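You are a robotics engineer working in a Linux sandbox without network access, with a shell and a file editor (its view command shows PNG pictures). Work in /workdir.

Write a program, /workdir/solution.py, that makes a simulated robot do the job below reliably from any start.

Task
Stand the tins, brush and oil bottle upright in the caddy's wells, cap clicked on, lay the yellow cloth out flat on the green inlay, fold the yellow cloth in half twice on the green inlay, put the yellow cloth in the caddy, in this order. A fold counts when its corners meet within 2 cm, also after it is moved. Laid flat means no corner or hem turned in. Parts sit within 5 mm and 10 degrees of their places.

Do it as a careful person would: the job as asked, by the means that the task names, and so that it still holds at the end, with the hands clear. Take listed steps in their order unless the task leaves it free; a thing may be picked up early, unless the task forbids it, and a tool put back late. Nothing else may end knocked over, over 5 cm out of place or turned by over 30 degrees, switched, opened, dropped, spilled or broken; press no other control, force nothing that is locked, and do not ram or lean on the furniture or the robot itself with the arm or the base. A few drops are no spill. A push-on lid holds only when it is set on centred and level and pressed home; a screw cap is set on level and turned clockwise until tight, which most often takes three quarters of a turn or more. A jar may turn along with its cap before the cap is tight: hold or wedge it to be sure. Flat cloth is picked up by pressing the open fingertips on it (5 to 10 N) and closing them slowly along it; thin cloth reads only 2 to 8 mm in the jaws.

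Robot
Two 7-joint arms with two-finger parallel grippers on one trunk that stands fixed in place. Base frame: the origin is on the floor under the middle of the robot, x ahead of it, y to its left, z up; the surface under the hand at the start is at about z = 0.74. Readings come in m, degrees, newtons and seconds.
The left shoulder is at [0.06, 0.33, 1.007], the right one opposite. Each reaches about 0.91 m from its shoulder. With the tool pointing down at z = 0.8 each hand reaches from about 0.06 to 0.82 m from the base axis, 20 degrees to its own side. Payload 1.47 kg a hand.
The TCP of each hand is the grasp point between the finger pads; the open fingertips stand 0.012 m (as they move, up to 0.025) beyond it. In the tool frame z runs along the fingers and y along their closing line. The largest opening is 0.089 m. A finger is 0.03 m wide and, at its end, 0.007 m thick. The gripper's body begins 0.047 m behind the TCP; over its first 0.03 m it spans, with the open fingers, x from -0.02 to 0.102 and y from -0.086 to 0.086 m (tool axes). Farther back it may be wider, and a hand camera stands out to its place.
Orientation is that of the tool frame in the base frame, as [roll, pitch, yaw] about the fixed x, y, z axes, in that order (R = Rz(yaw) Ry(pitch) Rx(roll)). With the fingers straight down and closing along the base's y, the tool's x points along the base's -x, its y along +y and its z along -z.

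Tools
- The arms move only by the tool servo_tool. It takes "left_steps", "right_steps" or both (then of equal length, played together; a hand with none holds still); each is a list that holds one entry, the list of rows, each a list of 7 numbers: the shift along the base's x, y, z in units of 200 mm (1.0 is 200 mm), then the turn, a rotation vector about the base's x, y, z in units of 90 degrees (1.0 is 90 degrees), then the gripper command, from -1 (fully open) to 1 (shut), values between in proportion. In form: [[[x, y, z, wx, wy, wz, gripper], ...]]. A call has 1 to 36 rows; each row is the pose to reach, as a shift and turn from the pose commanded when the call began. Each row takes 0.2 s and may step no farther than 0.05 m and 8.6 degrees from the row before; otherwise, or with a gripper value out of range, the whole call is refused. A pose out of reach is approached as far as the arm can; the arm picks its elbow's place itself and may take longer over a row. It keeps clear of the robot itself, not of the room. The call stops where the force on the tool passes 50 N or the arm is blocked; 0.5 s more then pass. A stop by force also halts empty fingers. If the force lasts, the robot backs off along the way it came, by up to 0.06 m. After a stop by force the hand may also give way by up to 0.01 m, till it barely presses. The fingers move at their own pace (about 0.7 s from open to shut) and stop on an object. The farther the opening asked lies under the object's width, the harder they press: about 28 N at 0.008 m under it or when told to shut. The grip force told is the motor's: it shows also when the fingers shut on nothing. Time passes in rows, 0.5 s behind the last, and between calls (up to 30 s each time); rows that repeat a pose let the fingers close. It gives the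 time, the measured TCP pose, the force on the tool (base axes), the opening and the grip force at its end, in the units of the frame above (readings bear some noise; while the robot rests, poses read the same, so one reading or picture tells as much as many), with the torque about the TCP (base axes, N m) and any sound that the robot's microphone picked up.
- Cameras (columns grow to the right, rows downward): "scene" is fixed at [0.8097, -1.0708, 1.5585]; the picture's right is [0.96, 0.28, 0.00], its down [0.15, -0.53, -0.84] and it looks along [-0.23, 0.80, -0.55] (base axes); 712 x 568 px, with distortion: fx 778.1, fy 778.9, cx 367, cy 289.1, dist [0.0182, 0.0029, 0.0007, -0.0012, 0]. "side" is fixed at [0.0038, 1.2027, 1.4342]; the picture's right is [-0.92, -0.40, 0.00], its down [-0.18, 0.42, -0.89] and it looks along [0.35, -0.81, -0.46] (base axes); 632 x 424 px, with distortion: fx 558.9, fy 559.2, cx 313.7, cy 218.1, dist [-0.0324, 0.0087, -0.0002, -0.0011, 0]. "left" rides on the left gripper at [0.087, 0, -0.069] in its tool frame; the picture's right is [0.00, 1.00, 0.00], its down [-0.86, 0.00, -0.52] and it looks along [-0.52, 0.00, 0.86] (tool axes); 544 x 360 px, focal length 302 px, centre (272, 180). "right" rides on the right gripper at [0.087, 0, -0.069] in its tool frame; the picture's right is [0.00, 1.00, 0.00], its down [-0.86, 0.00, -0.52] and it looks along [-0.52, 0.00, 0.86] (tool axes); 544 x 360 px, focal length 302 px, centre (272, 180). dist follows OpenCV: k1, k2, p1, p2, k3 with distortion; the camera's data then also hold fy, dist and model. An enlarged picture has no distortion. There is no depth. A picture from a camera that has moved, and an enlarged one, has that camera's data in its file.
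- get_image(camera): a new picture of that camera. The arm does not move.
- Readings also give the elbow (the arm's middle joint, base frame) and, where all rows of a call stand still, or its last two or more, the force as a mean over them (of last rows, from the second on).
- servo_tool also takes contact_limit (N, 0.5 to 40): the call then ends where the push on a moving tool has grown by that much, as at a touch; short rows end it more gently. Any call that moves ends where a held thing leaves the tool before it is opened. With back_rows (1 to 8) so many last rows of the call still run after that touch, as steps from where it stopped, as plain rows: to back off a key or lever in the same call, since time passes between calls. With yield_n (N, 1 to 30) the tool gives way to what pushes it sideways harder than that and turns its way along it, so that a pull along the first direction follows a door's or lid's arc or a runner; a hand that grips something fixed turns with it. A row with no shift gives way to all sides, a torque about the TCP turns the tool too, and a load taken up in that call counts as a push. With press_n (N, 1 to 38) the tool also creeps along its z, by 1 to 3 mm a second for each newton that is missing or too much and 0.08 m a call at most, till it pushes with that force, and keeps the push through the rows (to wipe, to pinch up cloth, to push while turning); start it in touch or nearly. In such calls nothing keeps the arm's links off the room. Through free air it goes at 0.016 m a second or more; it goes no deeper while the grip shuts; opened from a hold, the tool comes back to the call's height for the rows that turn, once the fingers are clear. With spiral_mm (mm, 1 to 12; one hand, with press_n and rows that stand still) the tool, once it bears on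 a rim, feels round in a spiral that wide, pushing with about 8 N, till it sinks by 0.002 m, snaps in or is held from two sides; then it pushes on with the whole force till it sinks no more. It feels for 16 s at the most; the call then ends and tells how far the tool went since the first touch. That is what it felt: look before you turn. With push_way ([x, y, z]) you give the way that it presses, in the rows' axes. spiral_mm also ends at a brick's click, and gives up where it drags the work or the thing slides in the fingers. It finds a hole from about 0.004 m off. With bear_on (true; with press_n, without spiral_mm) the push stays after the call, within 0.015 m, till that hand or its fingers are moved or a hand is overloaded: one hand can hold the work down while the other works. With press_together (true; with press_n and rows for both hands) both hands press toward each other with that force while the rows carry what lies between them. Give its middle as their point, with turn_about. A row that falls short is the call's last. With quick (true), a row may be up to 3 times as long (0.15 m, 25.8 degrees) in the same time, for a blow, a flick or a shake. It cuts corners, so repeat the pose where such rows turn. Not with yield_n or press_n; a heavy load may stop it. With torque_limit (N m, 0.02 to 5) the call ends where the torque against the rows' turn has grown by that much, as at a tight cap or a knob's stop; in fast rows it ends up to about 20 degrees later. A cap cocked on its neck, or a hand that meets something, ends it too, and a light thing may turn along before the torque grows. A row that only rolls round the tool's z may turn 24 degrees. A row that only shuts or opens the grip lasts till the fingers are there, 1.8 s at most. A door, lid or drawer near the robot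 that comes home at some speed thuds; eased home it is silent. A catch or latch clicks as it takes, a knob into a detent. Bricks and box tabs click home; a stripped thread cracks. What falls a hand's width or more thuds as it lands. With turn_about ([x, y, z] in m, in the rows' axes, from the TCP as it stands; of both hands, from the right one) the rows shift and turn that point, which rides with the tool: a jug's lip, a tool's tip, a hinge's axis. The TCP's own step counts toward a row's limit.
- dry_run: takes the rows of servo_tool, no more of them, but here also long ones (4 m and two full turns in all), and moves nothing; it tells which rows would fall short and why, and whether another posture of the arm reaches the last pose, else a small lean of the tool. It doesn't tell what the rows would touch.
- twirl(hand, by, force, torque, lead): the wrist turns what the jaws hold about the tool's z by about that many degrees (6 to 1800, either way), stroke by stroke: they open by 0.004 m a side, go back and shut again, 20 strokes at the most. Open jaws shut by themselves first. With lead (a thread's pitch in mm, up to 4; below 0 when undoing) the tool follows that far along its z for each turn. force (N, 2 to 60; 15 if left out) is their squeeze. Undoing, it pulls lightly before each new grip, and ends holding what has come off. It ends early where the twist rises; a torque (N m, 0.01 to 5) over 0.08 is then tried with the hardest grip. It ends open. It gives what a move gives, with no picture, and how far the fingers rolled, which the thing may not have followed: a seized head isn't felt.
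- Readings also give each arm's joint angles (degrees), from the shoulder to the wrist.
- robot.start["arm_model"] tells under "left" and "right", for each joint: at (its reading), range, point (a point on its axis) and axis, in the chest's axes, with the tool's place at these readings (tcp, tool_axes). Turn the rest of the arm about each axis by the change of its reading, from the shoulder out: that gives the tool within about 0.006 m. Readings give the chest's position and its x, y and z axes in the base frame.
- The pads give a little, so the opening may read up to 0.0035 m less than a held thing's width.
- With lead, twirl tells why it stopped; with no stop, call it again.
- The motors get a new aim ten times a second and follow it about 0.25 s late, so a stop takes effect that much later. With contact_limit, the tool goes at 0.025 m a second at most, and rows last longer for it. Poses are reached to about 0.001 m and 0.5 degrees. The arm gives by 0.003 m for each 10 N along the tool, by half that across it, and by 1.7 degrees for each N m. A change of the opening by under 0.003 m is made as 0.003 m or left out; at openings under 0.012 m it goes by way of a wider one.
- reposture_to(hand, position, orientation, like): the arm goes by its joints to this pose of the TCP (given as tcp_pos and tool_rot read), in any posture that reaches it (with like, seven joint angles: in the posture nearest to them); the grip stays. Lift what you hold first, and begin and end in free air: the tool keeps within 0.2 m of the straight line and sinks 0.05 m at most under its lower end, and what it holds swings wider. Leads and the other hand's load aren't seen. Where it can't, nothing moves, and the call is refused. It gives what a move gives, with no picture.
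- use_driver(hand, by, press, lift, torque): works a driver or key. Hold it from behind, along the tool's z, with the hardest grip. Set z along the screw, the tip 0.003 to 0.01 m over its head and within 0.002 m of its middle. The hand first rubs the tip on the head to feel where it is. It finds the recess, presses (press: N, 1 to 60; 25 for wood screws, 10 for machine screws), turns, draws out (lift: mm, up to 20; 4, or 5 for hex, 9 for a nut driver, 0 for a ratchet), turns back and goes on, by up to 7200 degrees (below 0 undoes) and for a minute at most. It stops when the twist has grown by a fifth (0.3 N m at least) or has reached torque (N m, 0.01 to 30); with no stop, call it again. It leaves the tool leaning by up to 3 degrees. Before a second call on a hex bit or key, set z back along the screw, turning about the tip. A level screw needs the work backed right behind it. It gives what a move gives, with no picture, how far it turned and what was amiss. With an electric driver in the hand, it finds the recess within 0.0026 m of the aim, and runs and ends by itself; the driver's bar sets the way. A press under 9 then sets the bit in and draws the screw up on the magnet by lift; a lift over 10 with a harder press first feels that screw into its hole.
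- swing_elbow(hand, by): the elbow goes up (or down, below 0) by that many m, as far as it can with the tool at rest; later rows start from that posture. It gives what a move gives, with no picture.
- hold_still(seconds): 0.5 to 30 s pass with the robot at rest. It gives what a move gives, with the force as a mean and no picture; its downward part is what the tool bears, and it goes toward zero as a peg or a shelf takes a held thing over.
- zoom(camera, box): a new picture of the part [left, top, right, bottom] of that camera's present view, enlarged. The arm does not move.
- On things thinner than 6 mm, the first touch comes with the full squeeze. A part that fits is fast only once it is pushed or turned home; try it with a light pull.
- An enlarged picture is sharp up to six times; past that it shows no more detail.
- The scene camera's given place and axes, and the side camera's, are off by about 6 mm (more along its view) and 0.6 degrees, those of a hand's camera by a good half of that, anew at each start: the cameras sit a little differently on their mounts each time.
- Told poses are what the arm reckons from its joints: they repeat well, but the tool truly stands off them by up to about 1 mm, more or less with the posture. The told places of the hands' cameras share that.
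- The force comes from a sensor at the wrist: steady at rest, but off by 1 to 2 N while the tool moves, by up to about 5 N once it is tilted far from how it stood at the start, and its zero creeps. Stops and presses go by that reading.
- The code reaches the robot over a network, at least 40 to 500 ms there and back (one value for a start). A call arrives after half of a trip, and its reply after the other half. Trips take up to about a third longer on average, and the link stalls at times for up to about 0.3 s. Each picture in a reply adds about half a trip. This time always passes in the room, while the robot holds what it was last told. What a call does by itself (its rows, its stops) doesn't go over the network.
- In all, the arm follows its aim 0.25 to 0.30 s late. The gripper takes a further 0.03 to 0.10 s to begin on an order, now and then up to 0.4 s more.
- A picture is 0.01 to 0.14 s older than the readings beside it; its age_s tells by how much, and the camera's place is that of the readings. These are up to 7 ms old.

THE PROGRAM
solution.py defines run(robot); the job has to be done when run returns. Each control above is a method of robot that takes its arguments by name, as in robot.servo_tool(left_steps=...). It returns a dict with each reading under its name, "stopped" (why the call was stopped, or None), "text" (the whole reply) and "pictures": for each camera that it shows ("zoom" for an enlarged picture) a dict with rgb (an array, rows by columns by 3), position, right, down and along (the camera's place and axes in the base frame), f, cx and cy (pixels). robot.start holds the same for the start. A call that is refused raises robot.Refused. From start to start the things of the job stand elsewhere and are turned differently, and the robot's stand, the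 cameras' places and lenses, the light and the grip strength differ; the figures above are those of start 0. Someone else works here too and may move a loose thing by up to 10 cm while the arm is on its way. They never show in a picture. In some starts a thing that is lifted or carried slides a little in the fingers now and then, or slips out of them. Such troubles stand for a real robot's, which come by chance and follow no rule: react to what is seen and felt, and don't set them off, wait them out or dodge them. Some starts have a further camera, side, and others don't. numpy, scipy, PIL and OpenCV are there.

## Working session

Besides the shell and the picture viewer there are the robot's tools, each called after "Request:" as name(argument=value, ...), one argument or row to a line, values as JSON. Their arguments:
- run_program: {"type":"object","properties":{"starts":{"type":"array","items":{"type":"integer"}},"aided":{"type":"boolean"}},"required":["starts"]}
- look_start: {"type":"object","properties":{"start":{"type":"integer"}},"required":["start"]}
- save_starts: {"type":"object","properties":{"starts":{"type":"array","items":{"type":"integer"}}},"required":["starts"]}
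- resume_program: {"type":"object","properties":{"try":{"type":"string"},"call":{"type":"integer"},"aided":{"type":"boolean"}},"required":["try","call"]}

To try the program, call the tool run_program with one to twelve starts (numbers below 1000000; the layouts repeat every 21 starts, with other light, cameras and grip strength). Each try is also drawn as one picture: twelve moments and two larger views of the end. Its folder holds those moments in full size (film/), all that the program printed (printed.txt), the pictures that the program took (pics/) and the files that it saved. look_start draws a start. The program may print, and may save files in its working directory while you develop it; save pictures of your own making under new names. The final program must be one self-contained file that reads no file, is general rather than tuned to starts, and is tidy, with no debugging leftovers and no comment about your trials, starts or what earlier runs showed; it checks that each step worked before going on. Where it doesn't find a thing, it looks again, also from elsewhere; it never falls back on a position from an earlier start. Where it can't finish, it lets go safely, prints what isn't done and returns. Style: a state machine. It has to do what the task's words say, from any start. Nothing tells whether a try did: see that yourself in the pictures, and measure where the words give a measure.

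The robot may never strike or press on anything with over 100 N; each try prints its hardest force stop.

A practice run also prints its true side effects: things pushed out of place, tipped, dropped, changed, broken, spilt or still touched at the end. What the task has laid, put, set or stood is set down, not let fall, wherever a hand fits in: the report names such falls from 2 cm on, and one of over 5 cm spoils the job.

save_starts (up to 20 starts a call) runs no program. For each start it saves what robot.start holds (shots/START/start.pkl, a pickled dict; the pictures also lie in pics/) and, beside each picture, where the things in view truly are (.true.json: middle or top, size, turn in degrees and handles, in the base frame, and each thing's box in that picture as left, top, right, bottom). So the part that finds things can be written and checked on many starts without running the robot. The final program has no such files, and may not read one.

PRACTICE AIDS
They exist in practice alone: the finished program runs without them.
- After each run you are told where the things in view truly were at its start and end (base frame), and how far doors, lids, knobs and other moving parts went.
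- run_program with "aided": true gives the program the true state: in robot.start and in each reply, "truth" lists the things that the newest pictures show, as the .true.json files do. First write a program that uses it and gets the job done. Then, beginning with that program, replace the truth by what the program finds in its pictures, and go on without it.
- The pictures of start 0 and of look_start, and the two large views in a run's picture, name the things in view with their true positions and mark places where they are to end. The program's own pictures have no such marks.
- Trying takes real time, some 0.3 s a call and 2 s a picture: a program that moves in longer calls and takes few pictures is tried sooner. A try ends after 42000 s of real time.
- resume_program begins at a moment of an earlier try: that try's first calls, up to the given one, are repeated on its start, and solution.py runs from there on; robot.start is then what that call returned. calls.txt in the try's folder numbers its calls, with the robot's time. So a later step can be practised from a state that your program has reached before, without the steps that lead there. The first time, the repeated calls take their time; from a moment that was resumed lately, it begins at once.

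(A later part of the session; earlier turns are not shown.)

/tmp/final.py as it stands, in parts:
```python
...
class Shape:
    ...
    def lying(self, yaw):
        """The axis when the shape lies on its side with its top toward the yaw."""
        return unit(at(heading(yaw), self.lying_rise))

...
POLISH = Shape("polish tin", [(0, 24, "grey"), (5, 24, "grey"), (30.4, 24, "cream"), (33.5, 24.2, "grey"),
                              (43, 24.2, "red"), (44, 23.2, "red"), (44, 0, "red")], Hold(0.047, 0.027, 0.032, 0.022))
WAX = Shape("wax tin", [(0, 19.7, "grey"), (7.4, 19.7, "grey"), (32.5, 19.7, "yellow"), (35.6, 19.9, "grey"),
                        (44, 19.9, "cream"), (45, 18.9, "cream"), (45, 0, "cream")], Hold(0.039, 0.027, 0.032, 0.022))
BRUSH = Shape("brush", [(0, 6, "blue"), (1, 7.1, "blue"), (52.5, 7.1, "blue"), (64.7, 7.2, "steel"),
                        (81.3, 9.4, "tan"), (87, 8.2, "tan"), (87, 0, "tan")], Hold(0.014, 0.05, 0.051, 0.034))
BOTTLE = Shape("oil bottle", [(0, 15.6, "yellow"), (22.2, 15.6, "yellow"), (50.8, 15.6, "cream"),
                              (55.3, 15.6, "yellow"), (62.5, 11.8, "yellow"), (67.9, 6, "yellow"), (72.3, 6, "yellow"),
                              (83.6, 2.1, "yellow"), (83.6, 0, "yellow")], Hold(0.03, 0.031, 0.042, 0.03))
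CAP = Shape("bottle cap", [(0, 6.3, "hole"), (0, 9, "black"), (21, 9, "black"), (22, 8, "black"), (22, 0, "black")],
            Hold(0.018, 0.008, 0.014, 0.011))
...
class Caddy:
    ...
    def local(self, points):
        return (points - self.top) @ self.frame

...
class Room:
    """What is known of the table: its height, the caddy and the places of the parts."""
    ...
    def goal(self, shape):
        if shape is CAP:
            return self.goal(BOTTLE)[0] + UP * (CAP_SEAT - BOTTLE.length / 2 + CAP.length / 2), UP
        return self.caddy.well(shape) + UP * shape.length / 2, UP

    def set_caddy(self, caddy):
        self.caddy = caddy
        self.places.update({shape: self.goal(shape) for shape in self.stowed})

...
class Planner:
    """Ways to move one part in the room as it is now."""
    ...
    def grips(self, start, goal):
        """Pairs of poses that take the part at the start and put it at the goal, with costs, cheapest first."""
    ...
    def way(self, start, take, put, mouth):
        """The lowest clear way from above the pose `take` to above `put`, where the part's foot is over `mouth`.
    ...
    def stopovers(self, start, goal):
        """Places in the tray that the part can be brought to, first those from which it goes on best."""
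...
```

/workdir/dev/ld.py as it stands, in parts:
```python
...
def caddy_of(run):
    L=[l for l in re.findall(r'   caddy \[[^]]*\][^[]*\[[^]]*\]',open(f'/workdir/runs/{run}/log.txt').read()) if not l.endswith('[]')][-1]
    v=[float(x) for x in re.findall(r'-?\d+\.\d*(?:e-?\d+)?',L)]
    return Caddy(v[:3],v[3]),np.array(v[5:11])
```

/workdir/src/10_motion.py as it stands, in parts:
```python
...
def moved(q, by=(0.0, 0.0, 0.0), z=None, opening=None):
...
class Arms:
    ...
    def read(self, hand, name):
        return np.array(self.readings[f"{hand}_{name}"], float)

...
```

```bash
cd /workdir && cat src/60_grips.py; sed -n 1,151p src/50_room.py | grep -v "^$" | head -120; grep -n "TROUBLE" -B9 runs/105_start49/log.txt | cut -c1-250 | sed -n 11,42p; grep -n "kept.*side" -B8 runs/105_start54/log.txt | tail -3 | cut -c1-300; tail -8 runs/105_start54/log.txt | cut -c1-330
```

```text
# ----------------------------------------------------------------------------
# Planning how a part is taken, carried and put
# ----------------------------------------------------------------------------

# A grip's style: the height on the part where the fingers end, their angle from its axis, the camera's side,
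# the width between the jaws, whether they take the part by its ends, and how far off the middle of their pads.
Style = collections.namedtuple("Style", "height angle flip width by_ends off")
Route = collections.namedtuple("Route", "width take way put start goal")


def grip_pose(shape, place, style, side, margin):
    """The right hand's pose that holds the shape; side is the direction from its axis toward the hand."""
    centre, axis = place
    c, s = heading(style.angle)
    z, x = -c * axis - s * side, s * axis - c * side
    past = PAD if s < 0.01 else min(shape.hold.width / 2 - 0.0015, 0.012)
    if style.by_ends:
        x = np.cross(axis, z)
        tip = centre - past * side
    else:
        tip = centre + (style.height - shape.length / 2) * axis - past * side - PAD * np.sign(90 - style.angle) * x
    tip, x = tip + style.off * x, style.flip * x
    return pose_of("right", tip - tip_length(style.width) * z, np.stack([x, np.cross(z, x), z], 1), style.width + margin)


class Planner:
    """Ways to move one part in the room as it is now."""

    def __init__(self, room, shape):
        self.room, self.shape = room, shape
        self.known = {}

    def clearance(self, centres, radii=0.0):
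        return self.room.clearance(centres, radii, without=self.shape)

    def stances(self, place, style, margins):
        """The poses of a style that are in reach and clear of the room, with their costs, cheapest first."""
        key = (*place[0], *place[1], *style, *margins)
        if key in self.known:
        axis, found = place[1], []
        for side in [at(heading(a), 0) for a in range(0, 360, 15)] if standing(axis) else [UP]:
            for rank, margin in enumerate(margins):
                q = grip_pose(self.shape, place, style, unit(side - (side @ axis) * axis), margin)
                cost = strain("right", q) + strain("right", moved(q, 0.05 * UP))
                if norm(q[4:6]) > 75 or cost == np.inf or self.clearance(*wrist_spheres("right", q)) < 0:
                    break
                centres, radii = hand_spheres(q)
                near = self.clearance(centres + np.array([0.006, 0.02, 0.04])[:, None, None] * UP, radii)
                if near > 0.003 and self.clearance(centres, radii) > 0.0005:
                    found.append((cost + 0.5 * rank + 200 * max(0, 0.007 - near), q))
                    if near > 0.007:
                        break
        self.known[key] = sorted(found, key=lambda f: f[0])[:8]

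    def grips(self, start, goal):
        """Pairs of poses that take the part at the start and put it at the goal, with costs, cheapest first."""
        hold, length, found = self.shape.hold, self.shape.length, []
        holds = [(hold.top, 0), (hold.across, 90), (length - hold.top, 180)]
        if self.room.caddy.over_tray(start[0]):
            holds += [(hold.aslant, a) for a in (33, 38, 43, 48)] + [(length - hold.aslant, 135)]
        cramped = self.clearance(self.shape.rims(start) + 0.015 * UP) < 0.0145
        offs = (0, 0.006, -0.006, 0.0115, -0.0115) if cramped else (0,)
        styles = [Style(*how, flip, hold.width, False, off) for how in holds for flip in (1, -1) for off in offs]
        if length < 0.05 and not standing(start[1]) and not standing(goal[1]):
            styles += [Style(0, 90, flip, length, True, off) for flip in (1, -1) for off in offs]
        for style in styles:
            takes = self.stances(start, style, (0.022, 0.013, 0.008))
            puts = self.stances(goal, style, (0.012,)) if takes else []
            awkward = style.by_ends + 150 * abs(style.off)
            found += [(a + b + awkward + norm(take[3:6] - put[3:6]) / 200 + abs(take[3]) / 400, style.width, take, put)
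                      for (a, take), (b, put) in itertools.product(takes, puts)]
        return sorted(found, key=lambda f: f[0])

    def way(self, start, take, put, mouth):
        """The lowest clear way from above the pose `take` to above `put`, where the part's foot is over `mouth`.
        It leaves the part room to slide a little in the fingers."""
        held = (self.shape.rims(start) - take[:3]) @ axes(take)

        def lifted(q, foot):
            return moved(q, UP * max(0.01, foot - (q[:3] + held @ axes(q).T)[:, 2].min()))

        def gap(q):
            return self.clearance(q[:3] + held @ axes(q).T)

        def clear(a, b, least):
            count = int(max(norm(a[:3] - b[:3]) / 0.008, norm(a[3:6] - b[3:6]) / 6)) + 2
            return all(gap(q) > least and self.clearance(*hand_spheres(q)) > 0.0065 for q in np.linspace(a, b, count))

        aside = at(across(unit(put[:2] - take[:2])), 0)
        for extra, roomy in itertools.product((0, 0.017, 0.037, 0.06, 0.08), (0.015, 0.0)):
            level = self.room.caddy.top[2] + 0.018 + extra
            first, last = lifted(take, level), lifted(put, max(level, mouth + 0.012))
            least = max(0.0065, min(roomy, gap(first) - 0.001, gap(last) - 0.001))
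            if not (clear(first, first, least) and clear(last, last, least)):
                continue
            if clear(first, last, least):
                return [first, last]
            for off, share in itertools.product((0, 0.05, -0.05, 0.1, -0.1), (0.7, 0.4, 1.0, 0.0)):
                via = moved(first + share * (last - first), off * aside, z=last[2] if share > 0.5 else None)
                if in_reach("right", via) and clear(first, via, least) and clear(via, last, least):
                    return [first, via, via, last]
        return None

    def stopovers(self, start, goal):
        """Places in the tray that the part can be brought to, first those from which it goes on best."""
        shape, found = self.shape, []
        ways = [shape.lying(yaw) for yaw in range(0, 360, 30)] + [UP] * (shape.hold.width > 0.02)
        ways += [start[1]] * bool(shape is CAP and standing(start[1]) and not self.room.caddy.over_tray(start[0]))
        for x, axis in itertools.product((-0.06, 0.0, 0.06), ways):
            place = (self.room.caddy.tray(x) + shape.half_height(axis) * UP, axis)
            other = norm(place[0] - start[0]) > 0.03 or axis @ start[1] < 0.95
            there = other and self.clearance(shape.rims(place) + 0.02 * UP) > 0.012 and self.grips(start, place)
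            if there:
                onward = self.grips(place, goal)
                found.append((there[0][0] + (2 * onward[0][0] if onward else 50) + abs(x), place))
        return [place for _, place in sorted(found, key=lambda f: f[0])]
# ----------------------------------------------------------------------------
# The caddy, and where everything stands
# ----------------------------------------------------------------------------
class Caddy:
    """Its own axes start in the middle of its top: x runs along the wells, y from them across the tray."""
    HALF = np.array([0.125, 0.1325])
    HEIGHT, DEPTH, WALL = 0.026, 0.021, 0.005
    TRAY_EDGE, WELL_ROW = -0.0625, -0.0975
    WELLS = {POLISH: (-0.089, 0.0255), WAX: (-0.02, 0.021), BOTTLE: (0.042, 0.0169), BRUSH: (0.098, 0.0079)}
    def __init__(self, top, yaw):
        self.top, self.yaw = np.array(top, float), yaw
        self.frame = turning(np.radians(yaw) * UP)
    def point(self, x, y, z=0.0):
        return self.top + self.frame @ [x, y, z]
    def local(self, points):
        return (points - self.top) @ self.frame
    def well(self, shape):
        """The middle of the floor of the shape's well."""
        return self.point(self.WELLS[shape][0], self.WELL_ROW, -self.DEPTH)
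    def tray(self, x=0.0, y=0.0):
        return self.point(x, (self.TRAY_EDGE + self.HALF[1] - self.WALL) / 2 + y, -self.DEPTH)
    def over_tray(self, points):
        x, y, _ = np.moveaxis(self.local(points), -1, 0)
        return (np.abs(x) < self.HALF[0] - self.WALL) & (y > self.TRAY_EDGE) & (y < self.HALF[1] - self.WALL)
    def distance(self, points):
        (a, b), w, p = self.HALF, self.WALL, self.local(points)
        boxes = np.array([(-a, -b, 0, a, self.TRAY_EDGE), (-a, -b, 0, w - a, b), (a - w, -b, 0, a, b),
                          (-a, b - w, 0, a, b), (-a, -b, -self.DEPTH, a, b)])
        p = p[..., None, :]
        excess = np.concatenate([np.maximum(boxes[:, :2] - p[..., :2], p[..., :2] - boxes[:, 3:]),
                                 p[..., 2:] - boxes[:, 2:3]], -1)
        return beyond(excess).min(-1)
    def edges(self, filled=()):
        (a, b), w = self.HALF, self.WALL
        found = [ring((x, self.WELL_ROW, 0), r, 36) for shape, (x, r) in self.WELLS.items() if shape not in filled]
        found += [line((s * a, 0.006 - b, 0), (s * a, b - 0.006, 0), 30) for s in (-1, 1)]
        found += [line((s * (a - w), self.TRAY_EDGE + 0.006, 0), (s * (a - w), b - w - 0.006, 0), 22) for s in (-1, 1)]
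        found += [line((0.01 - a, y, 0), (a - 0.01, y, 0), 30) for y in (-b, self.TRAY_EDGE, b - w, b)]
        return np.vstack([f[0] for f in found]), np.vstack([f[1] for f in found])
    def fit(self, views, slide, filled=(), spread=None):
        """The caddy that suits the pictures' edges, and how well. A spread for the caddy's shift and turn
        that goes on with one for the camera's shift and turn also gives the camera's mounting error."""
        points, tangents = self.edges(filled)
        def carry(x, view, p):
            if len(x) > 4:
                view.correct(x[4:])
            return self.top + x[:3] + p @ (turning(x[3] * UP) @ self.frame).T
        x, share = fit_edges(views, lambda *_: (points, tangents @ self.frame.T), carry,
                             spread or (slide, slide, 0.0002, 4 * slide), slide)
        return Caddy(self.top + x[:3], self.yaw + np.degrees(x[3])), share, x[4:]
    @classmethod
    def find(cls, view, table, filled=()):
        """The caddy, if the picture shows most of it."""
        plan = Plan((0.15, -0.85), (1.15, 0.45), 0.003)
        teal = view.sample(view.colours["teal"], plan.points(table + cls.HEIGHT)) > 0.5
        for piece in pieces(opened(closed(teal, 3), 2), 1000)[:2]:
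            middle, size, angle = cv2.minAreaRect(outline(piece).astype(np.float32))
            if np.abs(np.sort(size) * plan.cell - 2 * cls.HALF).max() < 0.03:
                top = at(plan.place(middle), table + cls.HEIGHT)
                fits = [cls(top, wrap(angle + 90 * k)).fit([view], 0.012, filled) for k in range(4)]
                caddy, share, _ = max(fits, key=lambda fit: fit[1])
                if share > 0.45:
                    return caddy
        return None
class Room:
    """What is known of the table: its height, the caddy and the places of the parts."""
    def __init__(self):
        self.table = 0.74
        self.caddy = None
        self.places = {}
        self.stowed = []
    def goal(self, shape):
        if shape is CAP:
            return self.goal(BOTTLE)[0] + UP * (CAP_SEAT - BOTTLE.length / 2 + CAP.length / 2), UP
        return self.caddy.well(shape) + UP * shape.length / 2, UP
    def set_caddy(self, caddy):
        self.caddy = caddy
        self.places.update({shape: self.goal(shape) for shape in self.stowed})
    def clearance(self, centres, radii=0.0, without=None):
        """From spheres to the nearest thing, leaving out the part named."""
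        distances = [centres[..., 2] - self.table, self.caddy.distance(centres)]
        distances += [shape.distance(place, centres) for shape, place in self.places.items() if shape is not without]
        return float((np.min(distances, axis=0) - radii).min())
    def resting(self, shape, xy, axis):
        """The centres that the shape has when it rests over the points xy."""
        centres = np.concatenate([xy, np.full((len(xy), 1), self.table)], 1)
        caddy = self.caddy
        inside = (np.abs(caddy.local(centres)[:, :2]) < caddy.HALF).all(1)
        sunk = caddy.over_tray(centres)
        for owner, (_, radius) in caddy.WELLS.items():
            if standing(axis) and radius > shape.hold.width / 2:
                sunk |= np.linalg.norm(xy - caddy.well(owner)[:2], axis=1) < radius - shape.radius + 0.005
        centres[:, 2] += inside * caddy.HEIGHT - sunk * caddy.DEPTH + shape.half_height(axis)
        return centres
    def seeds(self, shape, views):
        """Patches of the shape's colours and of about its size: (view, pixel, height along the shape)."""
        points, _, areas, colours = shape.skin
        keys = sorted(set(colours) & {"red", "cream", "yellow", "blue", "black"})
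        for view, colour, least in itertools.product(views, keys, (0.4, 0.9)):
            _, _, stats, middles = cv2.connectedComponentsWithStats((view.colours[colour] > least).astype(np.uint8))
            band = colours == colour
            spots = view.on_level(middles, self.table + 0.02)
            size = stats[:, cv2.CC_STAT_AREA] * (np.linalg.norm(spots - view.position, axis=1) / view.focal[0]) ** 2
            ratio = np.abs(np.log(size / (0.12 * areas[band].sum()) + 1e-9))
            near = (np.abs(spots[:, :2] - [0.62, -0.1]) < [0.42, 0.6]).all(1)
            for k in [k for k in np.argsort(ratio) if ratio[k] < 1.7 and near[k]][:5]:
                yield view, middles[k], np.average(points[band, 2], weights=areas[band])
    def search(self, shape, views):
        """Places where the shape may rest, by the pictures' colours: [(likeness, place)], best first."""
        grid = np.stack(np.meshgrid(*[np.linspace(-1, 1, 7)] * 2), -1).reshape(-1, 2)
        def best_near(xy, axis, span):
            centres = self.resting(shape, xy + span * grid, axis)
            seeing = [view for view in views if view.sees(centres).mean() > 0.7]
            scores = sum((shape.likeness(view, centres, axis) for view in seeing), np.zeros(len(grid)))
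            return scores.max() / (len(seeing) + 0.3 * (len(views) > 1) + 1e-9), (centres[np.argmax(scores)], axis)
        found, tried = [], collections.defaultdict(list)
        for (view, pixel, height), axis in itertools.product(self.seeds(shape, views), shape.resting_axes()):
            spot = view.on_level(pixel, self.table + shape.half_height(axis) + height * axis[2]) - height * axis
            if all(norm(spot - other) > 0.005 for other in tried[tuple(axis)]):
                tried[tuple(axis)].append(spot)
--
284-   route bottle cap take [0.636, -0.293, 0.774, 30.749, 44.69, 26.586, 0.04] put [0.69, -0.397, 0.837, 90.0, -0.0, -38.0, 0.03] way z [0.812, 0.865, 0.865, 0.865] [0. 0. 1.]
285-#162 servo_tool t=319.4 real3  n17 R[0.6364, -0.2937, 0.8046][31, 45, 27] F[1.1, -0.2, 0.0] w0.0396 g0.1 | stops so far: 1
286-#163 get_image t=None real1 {'camera': 'right'}
287-#164 zoom t=None real1 {'camera': 'right', 'box': [193, 210, 347, 311]}
288-   hover [0.2 0.  0. ] 0.1 1.0
289-#165 servo_tool t=323.1 real2 {'contact_limit': 5} n8 R[0.6363, -0.2931, 0.7734][31, 45, 27] F[1.1, -0.4, 0.3] w0.0396 g0.1 | stops so far: 1
290-#166 servo_tool t=324.5 real1  n2 R[0.6361, -0.293, 0.773][31, 44, 27] F[1.0, -0.2, 0.2] w0.018 g21.6 | stops so far: 1
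291-===== carry_part bottle cap 166
292-#167 servo_tool t=328.2 real5  n23 R[0.6399, -0.3543, 0.8386][59, 24, -4] F[0.3, 0.4, 0.1] w0.0095 g0.2 | stops so far: 1 stopped in row 15 (right hand): the held thing left the tool; the commanded pose is now the measured one
293:TROUBLE the right hand did not arrive (stopped in row 15 (right hand): the held thing left the tool; the commanded pose is now the measured one)
--
312-#179 get_image t=None real1 {'camera': 'right'}
313-#180 zoom t=None real1 {'camera': 'right', 'box': [220, 142, 323, 209]}
314-   hollow [-0.67 -0.74  0.  ] 1.0 0.06
315-#181 servo_tool t=354.1 real4  n19 R[0.6533, -0.36, 0.8696][-15, -1, -2] F[0.5, 0.5, 0.0] w0.0887 g0.0 | stops so far: 1
316-#182 servo_tool t=358.3 real3  n16 R[0.6868, -0.2777, 0.8693][68, -9, -22] F[0.8, 1.0, 0.2] w0.0887 g0.1 | stops so far: 1
317-#183 get_image t=None real1 {'camera': 'right'}
318-#184 zoom t=None real1 {'camera': 'right', 'box': [221, 142, 323, 210]}
319-   hollow [ 0.67  0.74 -0.  ] 1.0 0.74
320-===== take_part bottle cap 184
321:TROUBLE no way was found to carry the bottle cap
--
338-#194 get_image t=None real1 {'camera': 'right'}
339-#195 zoom t=None real1 {'camera': 'right', 'box': [221, 143, 323, 211]}
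340-   hollow [-0.69 -0.73  0.  ] 1.0 0.07
341-#196 servo_tool t=383.6 real3  n19 R[0.6536, -0.3606, 0.8689][-16, -1, -2] F[0.6, 0.4, 0.1] w0.0887 g0.1 | stops so far: 1
342-#197 servo_tool t=387.7 real3  n16 R[0.689, -0.2778, 0.8699][67, -9, -22] F[0.2, 0.4, 0.1] w0.0887 g0.0 | stops so far: 1
343-#198 get_image t=None real1 {'camera': 'right'}
344-#199 zoom t=None real1 {'camera': 'right', 'box': [219, 142, 321, 209]}
345-   hollow [ 0.69  0.73 -0.  ] 0.97 0.74
346-===== take_part bottle cap 199
637-#360 servo_tool t=638.1 real2  n9 L[0.3478, 0.1599, 1.0076][0, 31, 0] F[-0.2, 0.1, 0.3] w0.0888 g0.0
638-#361 get_image t=None real1 {'camera': 'left'}
639:   kept 9 side
#645 servo_tool t=1182.6 real1  n3 L[0.3679, -0.0008, 1.1163][0, 31, 0] F[0.4, 0.6, 1.1] w0.0888 g0.1 | stops so far: 1, the hardest at 59 N
#646 get_image t=None real0 {'camera': 'left'}
   kept 21 look
   SHEET k21 area 0.515 L [210, 207] W [301, 299] short  over [-20, -48, -69] | open 0.51 c [[32, 356, 0], [24, 59, 0], [23, 55, 4], [32, 350, 1]] pairs [6, 6, 297, 295, 301, 291]
===== fold_cloth_again None 646
#647 servo_tool t=1183.8 real1  n1 R[0.36, -0.3798, 1.0799][0, 0, 0] F[0.9, 0.0, 0.7] w0.0888 g0.1 | stops so far: 1, the hardest at 59 N
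#648 servo_tool t=1184.8 real1  n4 L[0.3597, -0.0327, 1.0857][0, 31, 0] F[0.7, 0.8, 1.2] w0.0888 g0.1 | left hand out of reach, approached as far as the arm can: row 2 (row 2: the arm would meet the other arm; short by 0.034 m and 0.0 degrees) stops so far: 1, the hardest at 59 N
#649 servo_tool t=1185.7 real1  n3 L[0.3598, -0.0324, 1.0855][0, 31, 0] F[0.5, 0.9, 1.0] w0.0888 g0.1 | left hand out of reach, approached as far as the arm can: row 1 (row 1: the arm would meet the other arm; short by 0.043 m and 3.0 degrees) stops so far: 1, the hardest at 59 N
```

```bash
cd /workdir && ls runs/105_start54 | head -30 | tr '\n' ' '; sed -n 640,652p runs/105_start54/calls.txt | cut -c1-300; grep -h "UNW" runs/105_start5[1246]/log.txt runs/105_start48/log.txt; grep -n "hardest at 59" runs/105_start54/log.txt | head -1 | cut -c1-420; grep -n "hardest at 59" -m1 -B8 runs/105_start54/log.txt | cut -c1-260; cat > /tmp/c49.py <<'E'
exec(open('/workdir/dev/ld.py').read())
c,_=caddy_of('105_start49'); room=Room(); room.table=c.top[2]-c.HEIGHT; room.stowed=[POLISH,WAX,BRUSH,BOTTLE]; room.set_caddy(c)
start=(np.array([0.651,-0.368,room.table+0.005+0.009]),CAP.lying(47)); room.places[CAP]=start
print(c.local(start[0]))
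P=Planner(room,CAP); print(len(P.grips(start,room.goal(CAP))), len(P.stopovers(start,room.goal(CAP))))
for pl in P.stopovers(start,room.goal(CAP))[:3]:
    for g in P.grips(start,pl)[:3]: print(g[0],g[1],g[2].round(3),P.way(start,moved(g[2],opening=g[1]),moved(g[3],opening=g[1]),c.top[2]))
for k,v in P.known.items():
    if v and abs(k[1]+0.368)<1e-6: print(k[6:],len(v))
E
python3 /tmp/c49.py
```

```text
calls.txt film film.png k00_look.pkl k01_look.pkl k02_look.pkl k03_look.pkl k04_look.pkl k05_look.pkl k06_look.pkl k07_look.pkl k08_side.pkl k09_side.pkl k10_look.pkl k11_look.pkl k12_look.pkl k13_look.pkl k14_look.pkl k15_look.pkl k16_look.pkl k17_look.pkl k18_look.pkl k19_look.pkl k20_look.pkl k21_look.pkl log.txt pics printed.txt solution.py 640 1173.2 s servo_tool
641 1174.8 s servo_tool
642 1180.0 s servo_tool
643 1180.9 s servo_tool
644 1181.0 s get_image
645 1182.6 s servo_tool
646 1182.7 s get_image
647 1183.8 s servo_tool
648 1184.8 s servo_tool
649 1185.7 s servo_tool
   UNWIND left [-84.   26.6 140.2 119.  -45.7  69.1  69.6]
   UNWOUND left [ 18.8 -21.1  21.9 121.7 -14.6  55.1  47.4]
   UNWIND left [ 156.9   37.4 -127.8  121.7   16.6   55.3   24. ]
   UNWOUND left [ 16.6 -21.5  23.8 121.9 -13.7  54.8  46.6]
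   UNWIND left [ 143.2   50.3 -123.1  120.    34.1   61.9   11.3]
   UNWOUND left [  6.3 -23.6  32.2 121.9  -8.5  54.1  42.7]
   UNWIND left [ 154.5   52.9 -123.4  120.1   30.2   65.3   22.9]
   UNWOUND left [ 22.4 -23.2  29.7 121.2 -15.1  60.2  57.4]
   UNWIND left [141.3 -56.6 -58.3 109.3 -78.6  99.3  78.9]
   UNWOUND left [ 34.6 -12.    5.4 114.8 -23.   54.7  49.5]
   UNWIND left [ 142.5   33.9 -118.3  115.    19.5   53.8   19.6]
   UNWOUND left [ 18.8 -12.8  19.4 114.9 -18.1  53.6  46.1]
   UNWIND right [-145.1   41.3  150.4  128.   -19.    89.3   12.2]
   UNWOUND right [ -1.6 -34.   -5.5 128.6  -3.1  85.4  -5.8]
   UNWIND left [ 153.2   25.1 -123.8  115.6    6.3   51.6   29. ]
   UNWOUND left [ 19.1 -12.7  19.2 115.  -18.4  53.6  46.5]
   UNWIND right [-139.5   25.8  142.3  121.8    5.7   55.6  -44.7]
   UNWOUND right [ 15.9 -20.4 -18.2 121.2  18.6  57.9 -54.3]
   UNWIND left [ 154.3   -4.5 -110.8   99.9  -29.3   57.7   53.9]
   UNWOUND left [ 28.2   1.7  13.1 100.3 -24.6  56.2  51. ]
760:#427 servo_tool t=768.3 real5  n5 L[0.5983, 0.0538, 0.7693][91, 0, -7] F[-0.2, -0.2, 3.9] w0.02 g1.1 n5 R[0.5981, -0.1132, 0.7688][89, 0, -5] F[0.3, 0.7, 1.3] w0.02 g0.4 | stops so far: 1, the hardest at 59 N stopped in row 3 (left hand): the force on the tool passed its limit at 59 N (the readings are from after the stop); the commanded pose is now the measured one
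752-   DRAPE 0.23 0.445
753-#421 servo_tool t=759.5 real19  n12 L[0.2971, 0.0557, 0.9244][91, 0, -6] F[0.0, 0.4, 0.1] w0.0036 g20.5 n12 R[0.297, -0.1134, 0.9238][89, 0, -5] F[-0.2, 0.3, 0.4] w0.0029 g21.3
754-#422 servo_tool t=763.5 real25  n13 L[0.5723, 0.0564, 0.7894][91, 0, -6] F[0.1, 0.5, 0.3] w0.0036 g21.0 n13 R[0.5725, -0.1137, 0.7904][89, 0, -5] F[0.2, 0.5, 0.5] w0.0029 g20.5
755-#423 get_image t=None real2 {'camera': 'scene'}
756-#424 servo_tool t=764.7 real8  n2 L[0.5895, 0.0549, 0.7782][91, 0, -7] F[-2.2, 0.7, 12.0] w0.0036 g21.3 n2 R[0.5879, -0.1135, 0.7727][89, 0, -5] F[-0.8, 0.0, 4.6] w0.0029 g21.3
757-#425 get_image t=None real2 {'camera': 'scene'}
758-    laid [[115, 56, 6], [134, 59, 5], [23, 216, 13], [27, 238, 1]] tips [[233, 233, 13], [231, 65, 8]]
759-#426 servo_tool t=767.3 real15  n1 L[0.59, 0.0548, 0.7799][92, 0, -7] F[-0.1, 0.6, -0.1] w0.0137 g0.0 n1 R[0.588, -0.1135, 0.7733][89, 0, -5] F[0.2, 0.4, 0.7] w0.014 g0.1
760:#427 servo_tool t=768.3 real5  n5 L[0.5983, 0.0538, 0.7693][91, 0, -7] F[-0.2, -0.2, 3.9] w0.02 g1.1 n5 R[0.5981, -0.1132, 0.7688][89, 0, -5] F[0.3, 0.7, 1.3] w0.02 g0.4 | stops so far: 1, the hardest at 59 N stopped in row 3 (left hand): the force on the 
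[ 0.0035735  -0.04876655 -0.012     ]
0 0
```

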